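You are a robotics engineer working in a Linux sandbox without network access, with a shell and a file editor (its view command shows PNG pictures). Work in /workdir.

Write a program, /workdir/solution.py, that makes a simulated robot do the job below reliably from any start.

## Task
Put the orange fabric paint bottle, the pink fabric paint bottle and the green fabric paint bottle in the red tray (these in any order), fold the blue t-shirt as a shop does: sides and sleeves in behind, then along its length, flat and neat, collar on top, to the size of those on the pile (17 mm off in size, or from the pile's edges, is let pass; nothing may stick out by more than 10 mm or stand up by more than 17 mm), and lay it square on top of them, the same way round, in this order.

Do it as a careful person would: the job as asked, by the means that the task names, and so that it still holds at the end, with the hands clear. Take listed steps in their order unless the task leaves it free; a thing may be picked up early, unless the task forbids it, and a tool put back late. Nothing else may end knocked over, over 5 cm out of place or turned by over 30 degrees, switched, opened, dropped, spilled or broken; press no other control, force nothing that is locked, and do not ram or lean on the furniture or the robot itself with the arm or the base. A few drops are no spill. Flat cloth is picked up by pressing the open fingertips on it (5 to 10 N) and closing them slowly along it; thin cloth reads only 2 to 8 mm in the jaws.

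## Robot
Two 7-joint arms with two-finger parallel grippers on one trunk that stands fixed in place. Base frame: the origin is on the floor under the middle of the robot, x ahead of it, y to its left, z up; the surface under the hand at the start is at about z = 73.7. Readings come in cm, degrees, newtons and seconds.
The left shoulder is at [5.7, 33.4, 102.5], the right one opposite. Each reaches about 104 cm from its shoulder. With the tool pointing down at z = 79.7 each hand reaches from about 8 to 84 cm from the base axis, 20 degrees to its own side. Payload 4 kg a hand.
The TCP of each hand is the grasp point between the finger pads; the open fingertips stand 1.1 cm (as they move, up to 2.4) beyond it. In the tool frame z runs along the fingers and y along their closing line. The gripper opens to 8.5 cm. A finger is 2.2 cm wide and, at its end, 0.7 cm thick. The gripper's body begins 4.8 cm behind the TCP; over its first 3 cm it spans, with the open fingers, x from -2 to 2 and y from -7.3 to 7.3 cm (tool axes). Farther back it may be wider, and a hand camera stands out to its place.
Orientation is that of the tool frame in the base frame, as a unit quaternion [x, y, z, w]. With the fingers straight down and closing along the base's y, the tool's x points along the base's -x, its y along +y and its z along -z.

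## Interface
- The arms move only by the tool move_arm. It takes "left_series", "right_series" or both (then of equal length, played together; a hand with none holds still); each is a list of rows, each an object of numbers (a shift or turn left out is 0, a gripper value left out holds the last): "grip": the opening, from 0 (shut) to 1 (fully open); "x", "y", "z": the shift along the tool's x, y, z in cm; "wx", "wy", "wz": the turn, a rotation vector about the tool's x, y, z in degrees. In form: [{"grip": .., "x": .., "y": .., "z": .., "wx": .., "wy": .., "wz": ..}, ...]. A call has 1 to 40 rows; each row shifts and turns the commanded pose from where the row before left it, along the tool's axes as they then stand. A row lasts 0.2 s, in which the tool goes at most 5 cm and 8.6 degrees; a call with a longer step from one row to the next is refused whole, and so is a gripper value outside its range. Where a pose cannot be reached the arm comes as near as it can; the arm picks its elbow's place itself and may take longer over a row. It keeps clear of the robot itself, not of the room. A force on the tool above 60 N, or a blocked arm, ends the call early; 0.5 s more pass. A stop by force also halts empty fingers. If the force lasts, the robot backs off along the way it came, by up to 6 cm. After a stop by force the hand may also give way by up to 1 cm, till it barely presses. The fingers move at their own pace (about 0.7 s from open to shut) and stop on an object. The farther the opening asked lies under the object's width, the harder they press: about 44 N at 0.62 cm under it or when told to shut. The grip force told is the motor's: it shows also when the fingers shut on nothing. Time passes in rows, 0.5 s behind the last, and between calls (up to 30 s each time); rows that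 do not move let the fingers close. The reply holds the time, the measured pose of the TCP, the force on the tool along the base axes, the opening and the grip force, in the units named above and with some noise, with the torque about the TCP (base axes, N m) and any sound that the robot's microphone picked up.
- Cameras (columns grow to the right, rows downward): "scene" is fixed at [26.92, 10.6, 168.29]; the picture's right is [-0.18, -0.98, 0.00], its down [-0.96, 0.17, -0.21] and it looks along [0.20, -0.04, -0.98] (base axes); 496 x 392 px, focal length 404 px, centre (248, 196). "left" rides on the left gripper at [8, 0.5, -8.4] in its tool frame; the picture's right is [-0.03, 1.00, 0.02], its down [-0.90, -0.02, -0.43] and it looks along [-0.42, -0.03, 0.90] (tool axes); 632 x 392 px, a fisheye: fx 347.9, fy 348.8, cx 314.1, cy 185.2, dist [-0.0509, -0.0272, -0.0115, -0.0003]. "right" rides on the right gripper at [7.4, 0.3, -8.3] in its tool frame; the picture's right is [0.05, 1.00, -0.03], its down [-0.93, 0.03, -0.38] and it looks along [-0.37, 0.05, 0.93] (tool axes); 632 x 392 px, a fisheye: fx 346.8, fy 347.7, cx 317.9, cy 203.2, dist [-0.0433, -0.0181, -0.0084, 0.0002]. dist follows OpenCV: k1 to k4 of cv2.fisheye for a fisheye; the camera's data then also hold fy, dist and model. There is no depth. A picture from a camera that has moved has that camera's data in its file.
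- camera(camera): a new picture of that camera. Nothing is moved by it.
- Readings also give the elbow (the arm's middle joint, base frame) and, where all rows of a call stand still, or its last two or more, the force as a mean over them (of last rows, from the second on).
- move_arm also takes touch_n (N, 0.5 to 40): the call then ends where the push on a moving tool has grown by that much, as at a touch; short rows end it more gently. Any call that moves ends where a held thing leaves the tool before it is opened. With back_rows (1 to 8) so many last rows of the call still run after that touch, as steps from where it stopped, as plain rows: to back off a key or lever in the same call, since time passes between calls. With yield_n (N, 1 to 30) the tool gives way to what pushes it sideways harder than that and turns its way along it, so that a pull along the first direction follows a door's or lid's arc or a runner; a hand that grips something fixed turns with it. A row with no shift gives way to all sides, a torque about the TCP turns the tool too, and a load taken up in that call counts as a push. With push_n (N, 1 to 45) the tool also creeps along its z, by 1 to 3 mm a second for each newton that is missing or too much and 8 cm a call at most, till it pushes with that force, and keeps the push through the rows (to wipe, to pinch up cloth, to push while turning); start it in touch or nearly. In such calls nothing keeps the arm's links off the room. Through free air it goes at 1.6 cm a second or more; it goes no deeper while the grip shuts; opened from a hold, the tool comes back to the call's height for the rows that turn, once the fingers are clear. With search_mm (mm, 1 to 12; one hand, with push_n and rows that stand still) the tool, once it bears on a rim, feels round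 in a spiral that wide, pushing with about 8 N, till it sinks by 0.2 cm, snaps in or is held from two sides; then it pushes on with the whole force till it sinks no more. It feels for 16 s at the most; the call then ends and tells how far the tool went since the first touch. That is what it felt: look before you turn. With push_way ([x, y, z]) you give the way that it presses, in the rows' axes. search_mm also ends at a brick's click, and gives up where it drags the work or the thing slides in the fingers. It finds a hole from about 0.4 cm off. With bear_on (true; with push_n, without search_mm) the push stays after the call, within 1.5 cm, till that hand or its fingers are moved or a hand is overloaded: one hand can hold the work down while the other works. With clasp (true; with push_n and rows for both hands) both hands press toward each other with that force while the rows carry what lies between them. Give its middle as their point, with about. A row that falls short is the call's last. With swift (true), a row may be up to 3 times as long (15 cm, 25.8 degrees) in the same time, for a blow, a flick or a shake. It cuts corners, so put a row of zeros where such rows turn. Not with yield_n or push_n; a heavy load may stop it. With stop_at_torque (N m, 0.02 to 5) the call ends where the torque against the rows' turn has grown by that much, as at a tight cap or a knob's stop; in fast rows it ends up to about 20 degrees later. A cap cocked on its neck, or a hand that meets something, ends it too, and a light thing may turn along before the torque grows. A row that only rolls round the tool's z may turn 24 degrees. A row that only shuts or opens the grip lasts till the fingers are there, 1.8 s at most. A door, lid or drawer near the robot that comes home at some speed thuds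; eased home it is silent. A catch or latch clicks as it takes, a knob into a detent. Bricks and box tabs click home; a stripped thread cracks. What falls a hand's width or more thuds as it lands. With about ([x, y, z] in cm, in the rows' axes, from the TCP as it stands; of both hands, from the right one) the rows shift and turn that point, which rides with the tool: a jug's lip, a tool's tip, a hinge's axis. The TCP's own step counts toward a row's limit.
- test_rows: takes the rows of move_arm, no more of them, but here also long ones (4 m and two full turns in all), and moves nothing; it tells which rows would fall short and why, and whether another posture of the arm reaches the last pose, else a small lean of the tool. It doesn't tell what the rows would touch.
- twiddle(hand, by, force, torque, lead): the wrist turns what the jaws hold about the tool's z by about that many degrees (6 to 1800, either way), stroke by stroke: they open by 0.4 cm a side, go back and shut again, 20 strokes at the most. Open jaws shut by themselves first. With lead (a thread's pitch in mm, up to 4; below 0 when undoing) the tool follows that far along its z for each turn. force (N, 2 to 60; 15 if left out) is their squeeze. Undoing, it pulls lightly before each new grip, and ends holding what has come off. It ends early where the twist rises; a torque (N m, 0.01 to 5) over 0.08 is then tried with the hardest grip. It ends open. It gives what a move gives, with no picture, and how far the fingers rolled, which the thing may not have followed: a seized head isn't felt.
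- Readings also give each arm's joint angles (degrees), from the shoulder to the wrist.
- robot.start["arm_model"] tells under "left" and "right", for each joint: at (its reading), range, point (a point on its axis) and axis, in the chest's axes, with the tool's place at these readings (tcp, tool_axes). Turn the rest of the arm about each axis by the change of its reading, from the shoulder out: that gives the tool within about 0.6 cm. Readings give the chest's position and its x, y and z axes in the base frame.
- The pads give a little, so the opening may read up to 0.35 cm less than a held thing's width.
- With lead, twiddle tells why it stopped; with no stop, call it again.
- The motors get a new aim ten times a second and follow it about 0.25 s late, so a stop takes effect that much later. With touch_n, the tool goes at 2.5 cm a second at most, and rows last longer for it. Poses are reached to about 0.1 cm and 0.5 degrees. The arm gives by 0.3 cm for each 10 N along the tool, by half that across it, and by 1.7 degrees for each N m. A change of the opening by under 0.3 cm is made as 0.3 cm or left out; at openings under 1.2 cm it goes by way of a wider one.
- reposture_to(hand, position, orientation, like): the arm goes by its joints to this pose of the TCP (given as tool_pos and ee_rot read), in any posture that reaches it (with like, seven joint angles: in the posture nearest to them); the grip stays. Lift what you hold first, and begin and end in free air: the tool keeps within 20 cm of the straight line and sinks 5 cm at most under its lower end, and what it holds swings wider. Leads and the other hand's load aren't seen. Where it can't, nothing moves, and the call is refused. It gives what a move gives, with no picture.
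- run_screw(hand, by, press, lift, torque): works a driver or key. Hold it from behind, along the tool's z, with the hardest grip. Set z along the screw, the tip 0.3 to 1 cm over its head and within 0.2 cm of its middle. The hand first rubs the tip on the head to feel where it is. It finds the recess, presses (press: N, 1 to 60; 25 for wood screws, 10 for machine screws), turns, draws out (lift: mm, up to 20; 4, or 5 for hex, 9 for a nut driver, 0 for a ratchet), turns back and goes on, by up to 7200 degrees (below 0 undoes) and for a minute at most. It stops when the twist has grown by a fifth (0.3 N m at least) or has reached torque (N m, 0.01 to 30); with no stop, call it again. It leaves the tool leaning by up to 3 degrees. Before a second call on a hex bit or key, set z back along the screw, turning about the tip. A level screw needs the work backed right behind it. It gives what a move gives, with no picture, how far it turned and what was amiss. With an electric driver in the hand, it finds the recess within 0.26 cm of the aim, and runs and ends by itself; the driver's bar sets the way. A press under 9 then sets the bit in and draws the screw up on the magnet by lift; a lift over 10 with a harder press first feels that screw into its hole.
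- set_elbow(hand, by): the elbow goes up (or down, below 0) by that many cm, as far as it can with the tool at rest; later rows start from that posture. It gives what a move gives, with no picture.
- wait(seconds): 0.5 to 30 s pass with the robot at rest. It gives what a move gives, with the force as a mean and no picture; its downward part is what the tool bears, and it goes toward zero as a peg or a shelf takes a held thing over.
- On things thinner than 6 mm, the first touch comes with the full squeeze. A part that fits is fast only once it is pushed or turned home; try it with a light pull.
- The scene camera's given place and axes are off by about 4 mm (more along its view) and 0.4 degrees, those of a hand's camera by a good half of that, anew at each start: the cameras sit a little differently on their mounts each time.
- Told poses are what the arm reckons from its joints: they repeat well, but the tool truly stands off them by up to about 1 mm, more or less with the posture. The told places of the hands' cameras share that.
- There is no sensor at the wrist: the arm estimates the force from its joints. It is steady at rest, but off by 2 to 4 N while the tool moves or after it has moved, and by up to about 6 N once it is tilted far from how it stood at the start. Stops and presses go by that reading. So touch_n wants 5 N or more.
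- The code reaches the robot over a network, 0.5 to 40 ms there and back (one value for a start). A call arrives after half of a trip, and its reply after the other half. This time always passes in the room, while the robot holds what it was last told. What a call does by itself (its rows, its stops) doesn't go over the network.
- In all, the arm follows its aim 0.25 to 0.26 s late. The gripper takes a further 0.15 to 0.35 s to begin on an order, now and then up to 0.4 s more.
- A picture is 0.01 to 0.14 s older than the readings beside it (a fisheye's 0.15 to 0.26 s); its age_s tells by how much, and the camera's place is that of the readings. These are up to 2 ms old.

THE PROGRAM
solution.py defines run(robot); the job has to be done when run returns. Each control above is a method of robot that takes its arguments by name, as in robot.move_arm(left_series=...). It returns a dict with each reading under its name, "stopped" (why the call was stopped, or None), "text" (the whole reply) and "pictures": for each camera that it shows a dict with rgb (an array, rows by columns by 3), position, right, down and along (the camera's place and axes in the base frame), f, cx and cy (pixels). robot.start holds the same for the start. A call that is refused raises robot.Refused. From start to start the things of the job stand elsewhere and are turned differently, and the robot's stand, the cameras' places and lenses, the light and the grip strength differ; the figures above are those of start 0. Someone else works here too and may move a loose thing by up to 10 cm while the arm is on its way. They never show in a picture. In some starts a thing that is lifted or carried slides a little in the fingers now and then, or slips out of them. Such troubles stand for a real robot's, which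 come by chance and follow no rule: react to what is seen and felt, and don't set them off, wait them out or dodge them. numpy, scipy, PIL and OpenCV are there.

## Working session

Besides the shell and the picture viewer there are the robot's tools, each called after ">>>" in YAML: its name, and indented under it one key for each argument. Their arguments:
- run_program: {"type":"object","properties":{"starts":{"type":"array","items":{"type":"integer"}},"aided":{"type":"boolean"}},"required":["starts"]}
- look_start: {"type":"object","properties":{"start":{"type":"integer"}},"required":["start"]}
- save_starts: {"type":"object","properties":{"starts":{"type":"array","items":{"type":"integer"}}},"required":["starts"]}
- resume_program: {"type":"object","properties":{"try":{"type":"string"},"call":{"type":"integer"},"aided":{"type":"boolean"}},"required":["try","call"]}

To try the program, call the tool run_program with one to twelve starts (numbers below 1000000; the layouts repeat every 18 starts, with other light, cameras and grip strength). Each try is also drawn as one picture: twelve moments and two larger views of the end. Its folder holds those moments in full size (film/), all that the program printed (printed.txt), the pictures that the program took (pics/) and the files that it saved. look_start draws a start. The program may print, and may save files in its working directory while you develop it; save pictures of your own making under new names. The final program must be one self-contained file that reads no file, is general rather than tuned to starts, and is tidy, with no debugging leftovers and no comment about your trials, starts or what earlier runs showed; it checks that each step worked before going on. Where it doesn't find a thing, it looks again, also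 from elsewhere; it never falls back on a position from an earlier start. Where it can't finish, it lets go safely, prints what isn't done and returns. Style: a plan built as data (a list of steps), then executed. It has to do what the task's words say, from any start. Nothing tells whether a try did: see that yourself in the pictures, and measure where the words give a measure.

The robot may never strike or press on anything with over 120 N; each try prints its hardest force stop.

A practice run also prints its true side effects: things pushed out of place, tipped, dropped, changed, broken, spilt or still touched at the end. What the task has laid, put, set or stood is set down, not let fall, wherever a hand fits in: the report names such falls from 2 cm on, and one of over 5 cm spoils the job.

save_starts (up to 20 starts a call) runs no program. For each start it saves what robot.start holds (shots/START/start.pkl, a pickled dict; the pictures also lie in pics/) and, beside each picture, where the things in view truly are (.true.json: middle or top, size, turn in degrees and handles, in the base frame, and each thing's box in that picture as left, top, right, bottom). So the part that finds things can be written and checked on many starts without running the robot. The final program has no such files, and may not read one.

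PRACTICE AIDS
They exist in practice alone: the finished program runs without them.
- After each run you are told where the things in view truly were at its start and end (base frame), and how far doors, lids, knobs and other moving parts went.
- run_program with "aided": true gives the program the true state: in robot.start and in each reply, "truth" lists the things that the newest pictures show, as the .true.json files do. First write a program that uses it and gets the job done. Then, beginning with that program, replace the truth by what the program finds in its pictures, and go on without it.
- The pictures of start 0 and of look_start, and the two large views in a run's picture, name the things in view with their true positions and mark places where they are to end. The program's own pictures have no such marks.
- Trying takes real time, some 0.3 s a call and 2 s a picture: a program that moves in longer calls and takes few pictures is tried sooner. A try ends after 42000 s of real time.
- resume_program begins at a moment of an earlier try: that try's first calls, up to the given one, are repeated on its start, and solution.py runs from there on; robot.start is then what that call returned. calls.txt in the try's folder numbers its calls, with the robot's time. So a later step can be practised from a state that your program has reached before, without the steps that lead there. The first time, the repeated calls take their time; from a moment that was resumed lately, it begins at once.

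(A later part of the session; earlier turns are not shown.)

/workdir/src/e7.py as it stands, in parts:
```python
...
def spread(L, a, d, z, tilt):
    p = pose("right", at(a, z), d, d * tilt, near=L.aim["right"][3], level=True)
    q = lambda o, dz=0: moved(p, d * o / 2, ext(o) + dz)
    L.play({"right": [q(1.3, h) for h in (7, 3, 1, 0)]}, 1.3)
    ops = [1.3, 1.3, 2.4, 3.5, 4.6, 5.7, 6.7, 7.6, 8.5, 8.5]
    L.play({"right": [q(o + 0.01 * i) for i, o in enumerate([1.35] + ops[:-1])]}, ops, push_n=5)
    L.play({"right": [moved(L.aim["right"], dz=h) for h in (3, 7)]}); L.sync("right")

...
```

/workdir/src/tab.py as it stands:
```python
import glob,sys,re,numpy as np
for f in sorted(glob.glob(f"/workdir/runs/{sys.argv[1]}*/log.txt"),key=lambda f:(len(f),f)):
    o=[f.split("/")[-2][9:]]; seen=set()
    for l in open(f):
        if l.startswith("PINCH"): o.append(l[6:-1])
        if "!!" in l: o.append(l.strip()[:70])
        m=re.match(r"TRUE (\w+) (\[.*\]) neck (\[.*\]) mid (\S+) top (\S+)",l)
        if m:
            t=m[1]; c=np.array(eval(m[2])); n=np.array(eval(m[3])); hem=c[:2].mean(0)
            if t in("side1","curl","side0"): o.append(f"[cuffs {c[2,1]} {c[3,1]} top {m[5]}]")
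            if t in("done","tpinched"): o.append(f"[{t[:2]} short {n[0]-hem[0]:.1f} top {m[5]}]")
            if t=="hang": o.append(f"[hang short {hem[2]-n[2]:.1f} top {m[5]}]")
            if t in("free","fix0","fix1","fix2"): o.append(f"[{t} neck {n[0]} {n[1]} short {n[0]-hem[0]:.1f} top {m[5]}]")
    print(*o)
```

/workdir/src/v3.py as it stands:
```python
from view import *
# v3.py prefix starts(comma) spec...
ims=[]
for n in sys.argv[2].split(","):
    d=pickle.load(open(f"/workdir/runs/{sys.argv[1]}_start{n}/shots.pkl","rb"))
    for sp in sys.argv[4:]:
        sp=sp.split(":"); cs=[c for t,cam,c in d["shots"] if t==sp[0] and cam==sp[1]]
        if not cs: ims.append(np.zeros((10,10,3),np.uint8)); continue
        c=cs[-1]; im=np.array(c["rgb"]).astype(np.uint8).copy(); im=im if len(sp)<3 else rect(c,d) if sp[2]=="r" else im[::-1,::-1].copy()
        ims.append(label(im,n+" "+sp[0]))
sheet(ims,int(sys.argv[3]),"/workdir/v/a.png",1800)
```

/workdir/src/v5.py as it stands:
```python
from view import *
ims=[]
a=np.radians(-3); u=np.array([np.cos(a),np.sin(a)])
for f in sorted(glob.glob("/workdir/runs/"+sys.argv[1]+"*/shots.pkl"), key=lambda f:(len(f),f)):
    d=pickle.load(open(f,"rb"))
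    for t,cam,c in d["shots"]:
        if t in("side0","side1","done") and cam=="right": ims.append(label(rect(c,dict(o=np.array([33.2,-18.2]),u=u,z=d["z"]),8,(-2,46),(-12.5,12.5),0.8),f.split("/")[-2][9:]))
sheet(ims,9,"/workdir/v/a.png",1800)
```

```bash
cd /workdir; python3 src/tab.py 013 | sed 's/cuffs //g; s/short/s/g; s/top /t/g; s/neck //g'; grep -A9 "TRUE curl" runs/013_start8/log.txt | head -5 | cut -c1-170; cd src; python3 v5.py 013
```

```text
8 0.33 0.35 [-1.6 -25.0 t2.6] [-6.1 -24.6 t2.5] 0.47 0.35 [-6.9 2.4 t2.9] [-5.7 7.1 t2.3] 0.6 [do s 1.8 t4.5] roll 0.85 [tp s 1.9 t4.7] [hang s 3.3 t29.7] span 17.8 lay 13 [free 29.4 -1.6 s 4.8 t8.0] [fix0 29.2 0.2 s 4.7 t7.3] [fix1 28.5 -0.2 s 4.3 t7.0] [fix2 28.1 0.1 s 4.2 t6.9]
26 0.35 0.39 [-1.1 -24.9 t3.2] [-5.4 -24.3 t2.2] 0.47 0.39 [-6.5 5.8 t2.8] [-5.9 6.9 t2.6] 0.62 0.59 [do s -1.4 t3.3] roll 1.17 [tp s -1.4 t5.1] [hang s -0.3 t30.1] span 14.3 lay 19 [free 22.2 1.1 s -0.1 t7.0] [fix0 22.1 0.1 s -0.0 t6.8] [fix1 22.1 0.1 s -0.0 t6.8] [fix2 22.0 0.1 s -0.1 t6.8]
44 0.35 0.53 [-1.4 -24.7 t2.8] [-5.9 -24.1 t2.3] 0.28 0.35 [-6.9 1.2 t3.2] [-6.6 6.1 t2.8] 0.72 [do s 0.3 t3.6] roll 1.07 [tp s 0.8 t4.5] [hang s 1.0 t29.5] span 15.2 lay 17 [free 30.0 -0.1 s 2.1 t7.7] [fix0 21.4 2.4 s -5.5 t9.9] [fix1 21.2 2.4 s -5.6 t9.7] [fix2 20.5 2.3 s -5.9 t9.3]
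62 0.28 0.4 [-1.5 -25.0 t3.2] [-5.8 -24.4 t2.3] 0.4 0.44 [-6.8 0.7 t3.7] [-6.2 5.9 t2.4] 0.36 0.72 [do s -1.2 t3.3] roll 1.2 [tp s -1.1 t4.4] [hang s -0.5 t30.0] span 14.2 lay 19 [free 22.5 0.1 s -0.2 t7.2] [fix0 22.5 -0.2 s -0.2 t7.2] [fix1 22.0 -0.2 s -0.4 t7.0] [fix2 21.7 -0.3 s -0.7 t7.2]
80 0.28 0.43 [-5.9 -24.8 t2.7] [-5.9 -24.3 t2.6] 0.36 0.36 [-6.7 4.2 t4.7] [-6.0 7.1 t3.2] 0.71 [do s -0.1 t3.7] roll 1.16 [tp s 0.0 t4.6] [hang s 0.4 t29.5] span 15.0 lay 17 [free 22.8 -0.4 s 1.6 t6.9] [fix0 22.5 -0.1 s 1.5 t6.7] [fix1 22.5 -0.1 s 1.5 t6.7] [fix2 22.5 -0.1 s 1.5 t6.7]
98 0.26 0.51 [-1.4 -24.8 t3.6] [-6.3 -24.7 t2.8] 0.45 0.32 [-7.1 2.3 t3.5] [-6.4 6.6 t2.6] 0.58 0.38 [do s 1.1 t3.2] roll 0.9 [tp s 1.2 t4.9] [hang s 3.2 t30.1] span 16.7 lay 15 [free 29.1 0.4 s 4.2 t8.6] [fix0 25.4 0.8 s 2.2 t8.1] [fix1 25.3 0.9 s 2.2 t8.0] [fix2 24.5 0.8 s 1.9 t7.9]
116 0.41 0.37 [-5.9 -25.0 t2.3] [-6.2 -24.8 t2.2] 0.37 0.33 [-6.5 5.8 t2.7] [-6.0 6.7 t2.6] 0.59 [do s 0.2 t4.5] roll 1.18 [tp s 0.5 t4.5] [hang s 0.7 t29.5] span 15.2 lay 17 [free 22.9 0.1 s 1.3 t6.9] [fix0 22.9 0.3 s 1.3 t6.9] [fix1 22.6 0.4 s 1.2 t6.7] [fix2 22.5 0.5 s 1.1 t6.7]
134 0.57 0.36 [-1.8 -25.0 t2.3] [-6.0 -24.6 t2.1] 0.39 0.44 [-7.0 3.6 t2.9] [-6.3 6.4 t2.2] 0.73 0.75 [do s -1.8 t3.4] roll 1.09 [tp s -1.8 t4.4] [hang s -1.0 t29.8] span 14.2 lay 19 [free 30.3 -0.1 s 0.2 t7.5] [fix0 27.4 -2.7 s -2.5 t7.9] [fix1 27.3 -2.6 s -2.6 t7.9] [fix2 26.8 -2.3 s -2.8 t7.7]
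152 0.28 0.4 [-1.4 -24.8 t3.4] [-5.3 -24.0 t2.5] 0.33 0.35 [-6.7 1.6 t3.7] [-6.9 5.7 t2.6] 0.4 [do s 1.2 t4.5] roll 1.12 [tp s 1.4 t4.8] [hang s 1.8 t30.0] span 15.7 lay 16 [free 29.2 0.1 s 2.8 t8.7] [fix0 24.5 -2.7 s -1.4 t8.4] [fix1 24.5 -2.6 s -1.4 t8.3] [fix2 23.5 -2.3 s -1.9 t8.1]
170 0.36 0.41 [-1.4 -24.9 t2.5] [-5.4 -24.3 t2.1] 0.27 0.41 [-6.3 1.3 t2.8] [-6.2 5.4 t2.6] 0.36 0.36 [do s -1.0 t3.2] roll 1.04 [tp s -0.8 t4.9] [hang s 0.0 t30.2] span 14.4 lay 18 [free 29.9 0.6 s 1.0 t7.7] [fix0 29.1 0.5 s 0.4 t7.4] [fix1 25.0 -3.1 s -3.4 t7.5] [fix2 24.6 -3.1 s -3.5 t7.5]
188 0.35 0.55 [-1.2 -24.8 t2.9] [-5.5 -24.2 t2.5] 0.29 0.53 [-6.8 0.9 t3.1] [-7.2 5.3 t2.8] 0.64 [do s 0.1 t3.6] roll 1.23 [tp s 0.2 t4.3] [hang s 0.5 t29.3] span 15.3 lay 17 [free 30.1 0.5 s 1.7 t8.1] [fix0 29.7 0.2 s 1.3 t7.0] [fix1 29.5 0.4 s 1.2 t7.0] [fix2 28.7 0.3 s 0.8 t7.0]
206 0.4 0.35 [-1.4 -24.9 t2.7] [-5.6 -24.2 t2.7] 0.24 0.35 [-6.3 1.4 t2.8] [-6.6 5.3 t2.6] 0.4 0.44 [do s 0.1 t3.4] roll 0.88 [tp s 0.1 t4.2] [hang s 0.4 t29.7] span 14.7 lay 18 [free 29.4 -0.5 s 1.6 t8.4] [fix0 24.0 1.4 s -3.4 t9.7] [fix1 23.5 1.3 s -3.7 t9.5] [fix2 22.9 0.8 s -4.0 t9.3]
TRUE curl [[-0.3, -16.0, 0.1], [1.8, 0.4, 1.3], [38.0, -1.6, 1.7], [34.3, -25.0, 0.1]] neck [42.9, 0.3, 0.1] mid 0.4 top 2.6
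 t 39.2 +1.5 n 5 real 7 right [  68.7  -16.8   75.6 -210.1   -0.8   -1.3] err [ 0.   -0.19 -0.06] F [-0.5, 1.3, 1.2] open 1.25 0.1 [  6.  64. -24.  53.  24.  68. -57.]
 t 42.1 +2.9 n 10 real 40 right [  66.9  -20.    74.3 -210.1   -0.8   -1.3] err [ 0.06 -0.08 -0.11] F [1.5, 1.9, 5.3] open 8.53 2.0 [  2.  62. -23.  62.  24.  62. -57.]
 t 43.0 +0.9 n 2 real 7 right [  67.   -20.1   81.2 -210.1   -0.7   -1.1] err [-0.16 -0.11 -0.41] F [0.1, 0.0, -1.7] open 8.47 0.0 [  3.  57. -24.  59.  22.  70. -55.]
 t 43.9 +0.9 n 2 real 1 right [  66.8  -20.2   86.8 -210.1   -1.    -1.6] err [0.09 0.   0.09] F [-0.8, 0.5, -1.8] open 8.47 0.0 [  3.  53. -24.  55.  21.  77. -53.]
```

View /workdir/v/a.png

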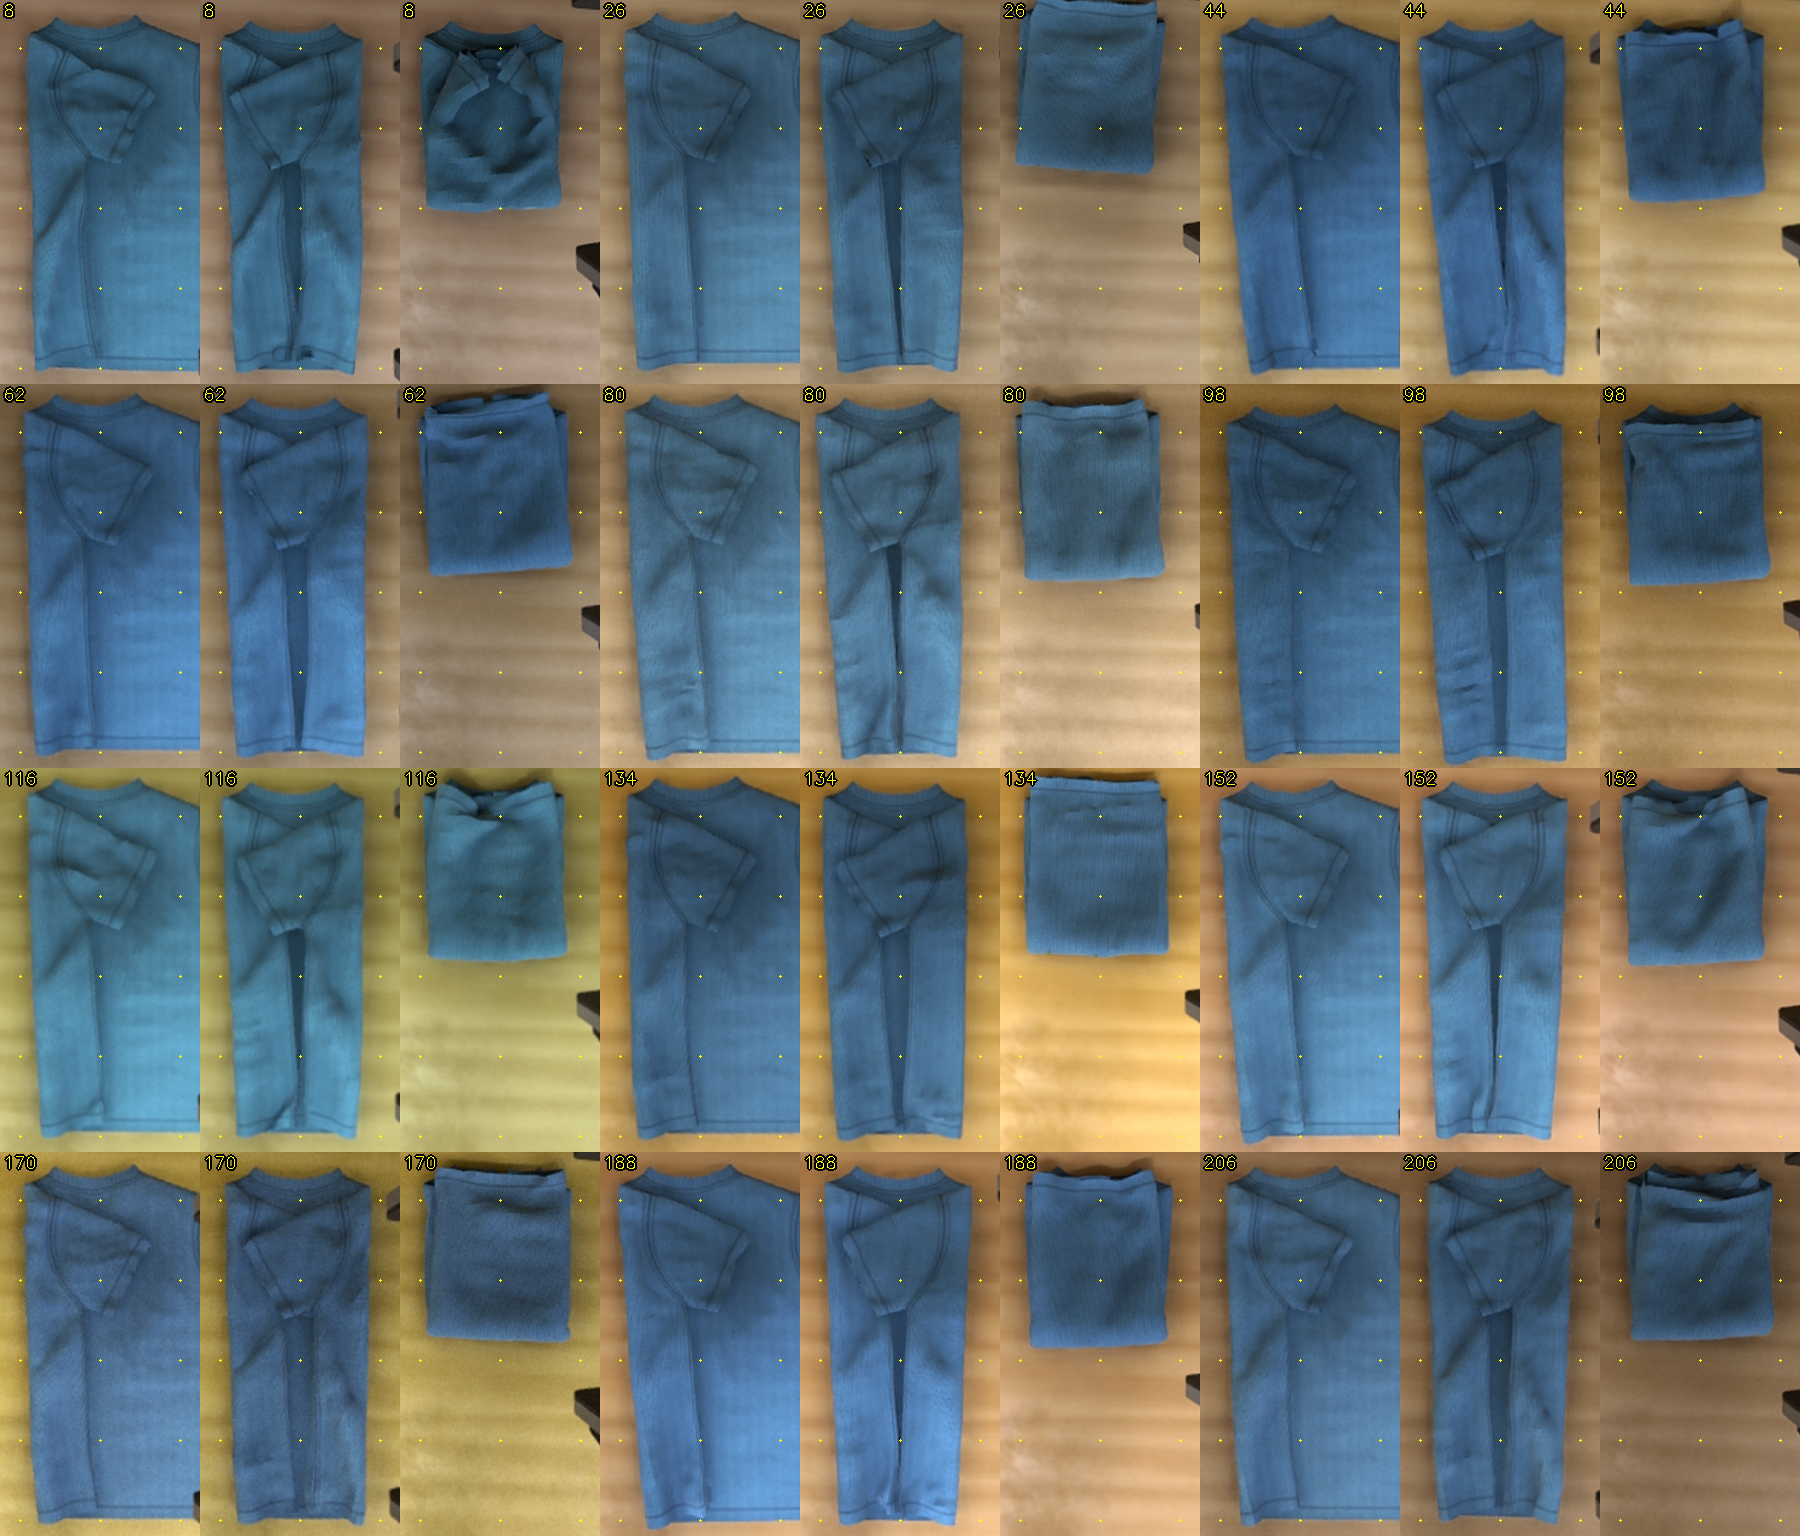

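```bash
cd /workdir
grep -B4 -A5 "PINCH 0.62 0.59" runs/013_start26/log.txt | cut -c1-180;  cd src; python3 v3.py 013 8,188,170,134,26 4 laid:left:u free:left:u fix0:left:u fix0:right
```

```text
 t 93.8 +1.3 n 4 real 10 left [ 35.  -12.9  75.6 -91.3   6.9  -5.4] err [-0.04  0.1  -0.  ] F [0.7, -0.6, -1.3] open 4.17 0.0 [-83. -88. -79.  95. -92.  93. -91.]
 t 93.8 +1.3 n 4 real 10 right [  34.8  -23.3   75.5 -271.3    7.    -1. ] err [-0.04  0.24 -0.04] F [-0.5, -0.6, 1.8] open 4.29 0.1 [  24.   29.    2.  139.   19.    6. -132.]
 t 97.7 +3.9 n 11 real 98 left [ 37.  -13.   75.6 -91.3   6.9  -5.4] err [-0.04 -0.11 -0.27] F [-2.1, -1.8, 5.1] open 0.62 18.8 [-86. -88. -80.  92. -92.  92. -91.]
 t 97.7 +3.9 n 11 real 98 right [  36.7  -23.4   75.5 -271.3    7.    -1. ] err [-0.03  0.33 -0.14] F [-4.4, 1.6, 6.5] open 0.59 25.6 [  22.   30.    1.  137.   18.    7. -130.]
PINCH 0.62 0.59
 t 101.5 +3.8 n 16 real 91 left [ 72.6 -13.8  77.4 -91.3  12.9 -17.1] err [ 0.11  0.07 -0.14] F [-0.2, -2.5, -0.6] open 0.62 19.1 [-136.  -84.  -88.   32. -102.   80. -100.]
 t 101.5 +3.8 n 16 real 91 right [ 7.240e+01 -2.420e+01  7.740e+01 -2.713e+02  2.000e-01  7.800e+00] err [ 0.15 -0.18 -0.06] F [-0.4, 3.4, 3.9] open 0.59 25.1 [ -2.  64. -15.  49. 
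 t 104.5 +3.0 n 7 real 50 left [ 77.1 -13.9  86.2 -91.3  19.1 -21.2] err [ 0.16  0.18 -0.28] F [0.9, -0.5, -1.8] open 2.46 0.1 [-139.  -79.  -86.   28. -105.   78. -101.]
 t 104.5 +3.0 n 7 real 50 right [  76.9  -24.3   86.2 -271.3    2.7    8.1] err [ 0.15 -0.26 -0.17] F [-0.8, 0.3, 2.3] open 2.42 0.0 [  1.  66. -13.  26.   5.  86. -98.]
 t 107.8 +3.3 n 13 real 3 left [ 45.  30. 100. -90.   0.   0.] err [ 0.15  0.2  -0.18] F [0.1, -1.3, -1.5] open 8.5 0.1 [-128.  -51.  -74.   94.  -50.  100.  -38.]
```

View /workdir/v/a.png

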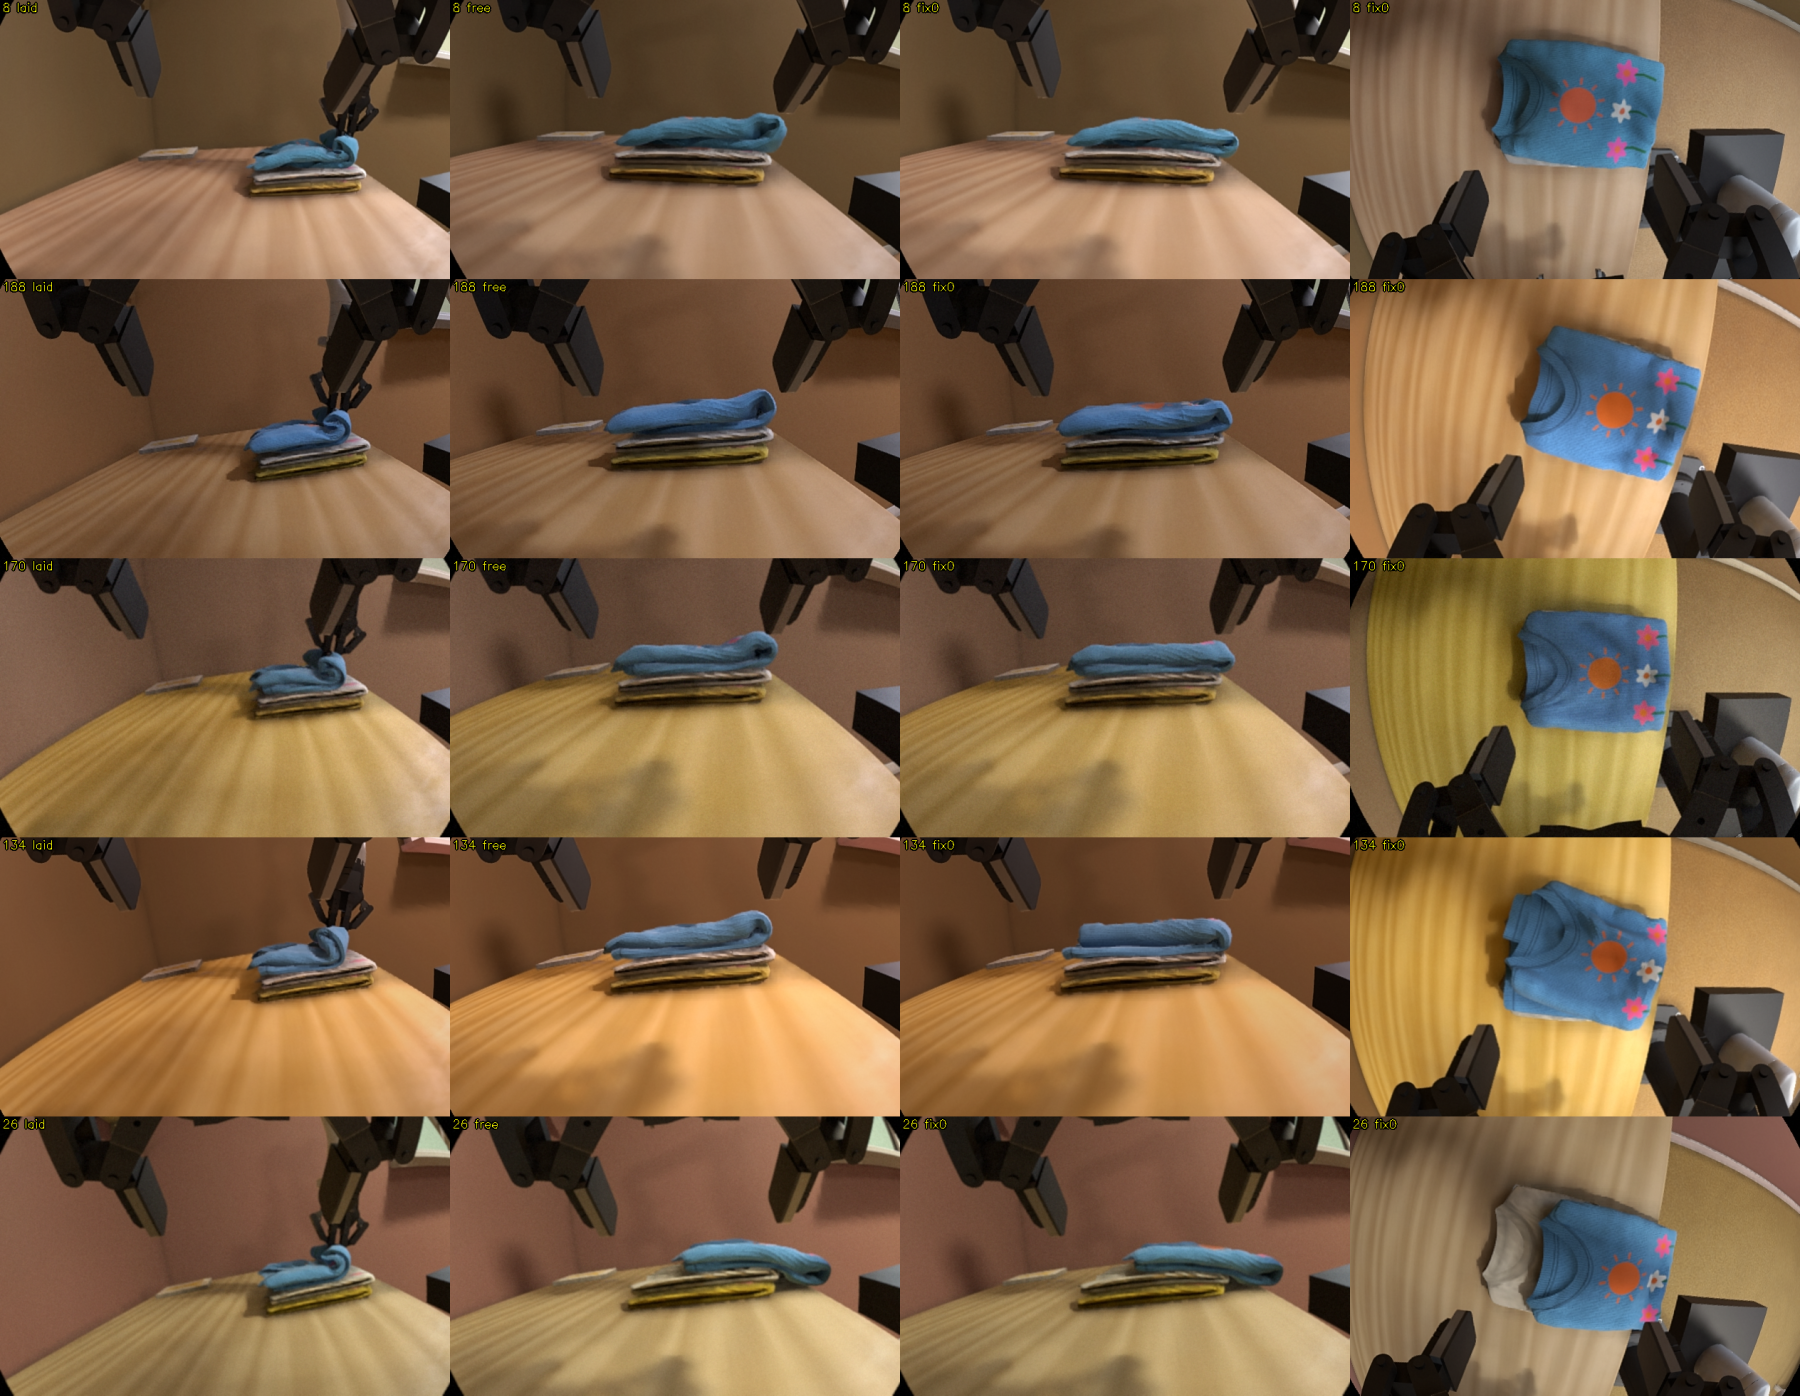

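```bash
cd /workdir; cat src/lab2.py
```

```text
import time, pickle, builtins
import numpy as np
from scipy.spatial.transform import Rotation
_log = open("log.txt", "w")
def print(*a):
    builtins.print(*a, file=_log, flush=True)
HANDS = ("left", "right"); UP = np.array([0, 0, 1.0]); TIP = 2.4
DOWN = Rotation.from_quat([0, 1, 0, 0])
SH = {"left": np.array([6, 33.5, 102.5]), "right": np.array([6, -33.5, 102.5])}
def unit(v): v = np.asarray(v, float); return v / np.linalg.norm(v)
def at(xy, z): return np.array([xy[0], xy[1], z], float)
def ang(d): return np.degrees(np.arctan2(d[1], d[0]))
def way(a): return np.array([np.cos(np.radians(a)), np.sin(np.radians(a))])
# pose: [x, y, z of fingertip, yaw, lean x, lean y]
def rot(p): return Rotation.from_rotvec([p[5], -p[4], 0], degrees=True) * Rotation.from_euler("z", p[3], degrees=True) * DOWN
def tcp(p): return p[:3] - rot(p).apply([0, 0, TIP])
def moved(p, xy=(0, 0), dz=0): return p + np.array([xy[0], xy[1], dz, 0, 0, 0])
def low(p, opening):
    m = rot(p).as_matrix(); return 1.1 * abs(m[2, 0]) + (opening / 2 + 0.7) * abs(m[2, 1])
def reach(h, p): return np.linalg.norm(p[:3] - rot(p).apply([0, 0, 33.4]) - SH[h])
def fit(h, p, w=None, far=70.5, near=27.5):
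    p = np.array(p, float)
    d = unit((p[:3] - SH[h])[:2])
    w = d if w is None else w * np.sign(w @ d)
    sg = 1 if reach(h, p) > far else -1
    for a in range(160):
        if near < reach(h, p) < far: break
        p[4:] += sg * w * 0.5
    return p
def pose(h, tip, close, lean=(0, 0), near=None, level=False):
    if near is None: near = (-150 if h == "right" else -130) + ang(tip - SH[h])
    yaw = near + (ang(close) - near) % 180 - 90
    return fit(h, [*tip, yaw, *lean], np.array([-close[1], close[0]]) if level else None)

class Lab:
    def __init__(s, robot):
        s.robot = robot; s.now = robot.start; s.aim = {h: np.zeros(6) for h in HANDS}; s.shots = []
        for h in HANDS: s.sync(h)
        s.truth = robot.start.get("truth") or robot.camera(camera="scene")["truth"]
        s.z = [t for t in s.truth if t["name"] == "bottle tray"][0]["foot_top_z"][0]
        s.t = [t for t in s.truth if t["name"] == "blue t-shirt"][0]
        a, b = [np.array(p[:2]) for p in s.t["own_corners"][:2]]
        s.frame((a + b) / 2, ang(b - a) - 90)
        s.var = KEYS.index([round(float(x), 2) for x in robot.camera(camera="scene")["pictures"]["scene"]["position"]])
        print("variant", s.var)
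    def frame(s, o, yaw): s.o = o; s.yaw = yaw; s.u = way(yaw); s.v = way(yaw + 90)
    def P(s, u, v, h=0): return at(s.o + u * s.u + v * s.v, s.z + h)
    def D(s, u, v): return u * s.u + v * s.v
    def uv(s, p): d = np.array(p[:2]) - s.o; return np.array([d @ s.u, d @ s.v])
    def sync(s, h):
        r = Rotation.from_quat(s.now[h + "_ee_rot"]); z = r.apply([0, 0, 1])
        lean = z[:2] / (np.linalg.norm(z[:2]) + 1e-9) * np.degrees(np.arctan2(np.linalg.norm(z[:2]), -z[2]))
        yaw = ang(-(Rotation.from_rotvec([lean[1], -lean[0], 0], degrees=True).inv() * r).apply([1, 0, 0]))
        old = s.aim[h][3]
        s.aim[h] = np.array([*(np.array(s.now[h + "_tool_pos"]) + TIP * z), old + (yaw - old + 180) % 360 - 180, *lean])
    def rows(s, h, poses, grips):
        p0 = s.aim[h]; out = []
        for p, g in zip(poses, grips):
            ri = rot(p0).inv()
            row = dict(zip(("x", "y", "z", "wx", "wy", "wz"), map(float, [*ri.apply(tcp(p) - tcp(p0)), *(ri * rot(p)).as_rotvec(degrees=True)])))
            if g is not None: row["grip"] = float(np.clip(g / 8.5, 0, 1))
            out.append(row); p0 = p
        return out
    def play(s, ways, grips=None, step=4.5, **kw):
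        m = len(next(iter(ways.values())))
        if not isinstance(grips, list): grips = [grips] * m
        tr = {h: [] for h in ways}; G = []; last = dict(s.aim)
        for k in range(m):
            n = 1
            for h, w in ways.items():
                d = w[k] - last[h]
                n = max(n, int(np.ceil(np.linalg.norm(d[:3]) / step - 1e-6)), int(np.ceil(sum(np.degrees((rot(last[h] + d * i / 4).inv() * rot(last[h] + d * (i + 1) / 4)).magnitude()) for i in range(4)) / 7.5)))
            for h, w in ways.items():
                tr[h] += [fit(h, last[h] + (w[k] - last[h]) * i / n, far=72, near=26) for i in range(1, n + 1)]; last[h] = w[k]
            G += [grips[k]] * n
        for i in range(0, len(G), 40):
            t0 = time.time(); s0 = s.now["time"]
            s.now = s.robot.move_arm(**{h + "_series": s.rows(h, t[i:i + 40], G[i:i + 40]) for h, t in tr.items()}, **kw)
            for h, t in tr.items():
                s.aim[h] = t[i:i + 40][-1]
                print(" t %.1f +%.1f n %d real %.0f" % (s.now["time"], s.now["time"] - s0, len(G[i:i + 40]), time.time() - t0), h, s.aim[h].round(1), "err", (s.now[h + "_tool_pos"] - tcp(s.aim[h])).round(2), "F", s.now[h + "_force"], "open", s.now[h + "_opening"], s.now[h + "_grasp_force"], np.round(s.now[h + "_joint angles"]))
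            short = [l for l in s.now["text"].splitlines() if ":" not in l[:22] and "joints allow" not in l]
            if short: print("   !!", short)
            if short or "push_n" in kw:
                for h in tr: s.sync(h)
            if short: return False
        return True
    def snap(s, tag, *cams):
        for c in cams:
            r = s.robot.camera(camera=c); s.shots.append((tag, c, r["pictures"][c]))
            for t in r.get("truth", []):
                if t["name"] == "blue t-shirt": s.t = t
        f = lambda p: [round(float(x), 1) for x in (*s.uv(p), p[2] - s.z)]
        print("TRUE", tag, [f(p) for p in s.t["own_corners"]], "neck", f(s.t["neck"]), "mid %.1f top %.1f" % (s.t["centre"][2] - s.z, s.t["top_z"] - s.z))
        pickle.dump(dict(shots=s.shots, z=s.z, o=s.o, u=s.u), open("shots.pkl", "wb"))
    def home(s):
        for h, p, like in (("left", [40, 38, 100, -90, 0, 0], [-25, 20, -35, 100, 15, 65, 70]), ("right", [52, -25, 102, -90, 0, 0], [-10, 30, -35, 80, 18, 78, 60])):
            p = np.array(p, float)
            s.now = s.robot.reposture_to(hand=h, position=list(tcp(p)), orientation=list(rot(p).as_quat()), like=like)
            s.aim[h] = p; print(s.now[h + "_joint angles"])
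    def look(s, tag, c=None, h=32, near=-90):
        c = s.P(22, 0) if c is None else c
        sg = 1 if near == -90 else -1
        s.play({"right": [fit("right", [*at(c[:2] - sg * s.v, s.z + h), s.yaw + near, *(15 * sg * s.v)])]}, 8.5)
        s.snap(tag, "right")
    def pinch(s, specs, opening, keep=1.0, push=7, rate=0.5, thick=0.15, side={}):
        """specs: hand -> (inner xy, out, tilt, near)"""
        C = {}
        for h, (inner, out, tilt, near) in specs.items():
            p = pose(h, at(inner[:2] + out * opening / 2, s.z), out, -out * tilt + side.get(h, 0), near, level=True)
            C[h] = moved(p, dz=low(p, opening) + thick)
        s.play({h: [fit(h, moved(p, dz=14)), moved(p, dz=7)] for h, p in C.items()}, opening)
        s.play({h: [moved(p, dz=d) for d in (3, 1.2, 0.3, 0)] for h, p in C.items()})
        n = int(np.ceil(opening / rate)); ks = list(range(1, n + 2)) + [n + 1.01]
        s.play({h: [moved(p, -specs[h][1] * (opening / 2 - 0.15) * max(keep, 0.1) * max(k - 1, 0.2) / n) for k in ks] for h, p in C.items()}, [opening * max(0, 1 - k / n) for k in ks], push_n=push)
        for h in C: s.aim[h][2] -= 0.3
        print("PINCH", *[s.now[h + "_opening"] for h in C])
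    def arc(s, ends, n=13, rise=0.65, bow=(0, 0), **kw):
        tr = {}
        for h, p1 in ends.items():
            p0 = s.aim[h]; d = np.linalg.norm((p1 - p0)[:2]) / 2; tr[h] = []
            for k in np.arange(1, n + 1) / n:
                a = 0.25 * (1 - np.cos(np.pi * k)) + 0.5 * k
                p = p0 + (p1 - p0) * np.array([a, a, a, k, k, k])
                tr[h].append(fit(h, moved(p, np.array(bow) * np.sin(np.pi * k), rise * d * np.sin(np.pi * k)), far=71.5, near=26.5))
        return s.play(tr, **kw)
    def letgo(s, hs, away, opening=2.2, dz=0):
        s.play({h: [fit(h, moved(s.aim[h], away * a, z), far=71.5) for a, z in ((0, 0), (0.3, dz / 3), (0.65, dz * 2 / 3), (1, dz), (1, 4.4), (1, 8.8))] for h in hs}, opening)

import cv2
def project(c, P):
    d = P - np.array(c["position"]); x, y, z = d@np.array(c["right"]), d@np.array(c["down"]), d@np.array(c["along"])
    r = np.hypot(x, y)+1e-9; t = np.arctan2(r, z); k = c["dist"]
    s = np.where(t<1.15, t*(1+k[0]*t**2+k[1]*t**4+k[2]*t**6+k[3]*t**8)/r, 1e4)
    return (c["cx"]+c["f"]*x*s).astype(np.float32), (c["cy"]+c["fy"]*y*s).astype(np.float32)
def blue(L, h):
    c = L.shots[-1][2]
    U, V = np.meshgrid(np.arange(-8, 55, .1), np.arange(-30, 30, .1), indexing="ij")
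    P = np.dstack([L.o[0]+U*L.u[0]+V*L.v[0], L.o[1]+U*L.u[1]+V*L.v[1], U*0+L.z+h])
    im = cv2.remap(np.array(c["rgb"]).astype(np.float32), *project(c, P), cv2.INTER_LINEAR)
    m = ((im[..., 2]-im[..., 0]) > 0.12*(im[..., 2]+im[..., 0])+4).astype(np.uint8)
    n, lab, st, _ = cv2.connectedComponentsWithStats(cv2.morphologyEx(m, cv2.MORPH_OPEN, np.ones((5, 5))))
    m = lab == 1+np.argmax(st[1:, 4])
    return U[m], V[m]
def axis(L, h=0.8):
    """re-frame on the strip or packet; returns near end, far end"""
    for it in range(2):
        U, V = blue(L, h); us = np.arange(U.min()+3, U.max()-4, 1.0)
        lo = np.array([V[abs(U-u) < .2].min() for u in us]); hi = np.array([V[abs(U-u) < .2].max() for u in us])
        if it == 0:
            k, b = np.polyfit(us, (lo+hi)/2, 1); L.frame(L.P(0, b)[:2], L.yaw+np.degrees(np.arctan(k)))
    a, b2 = U[abs(V) < 1.5].min(), U[abs(V) < 1].max()
    print("AXIS turn %.1f near %.1f far %.1f/%.1f widths" % (np.degrees(k), a, b2, U.max()), (hi-lo)[::4].round(1))
    return a, b2
def ext(op): return np.sqrt(5.7**2-(op/2-0.6)**2)-5.67
```

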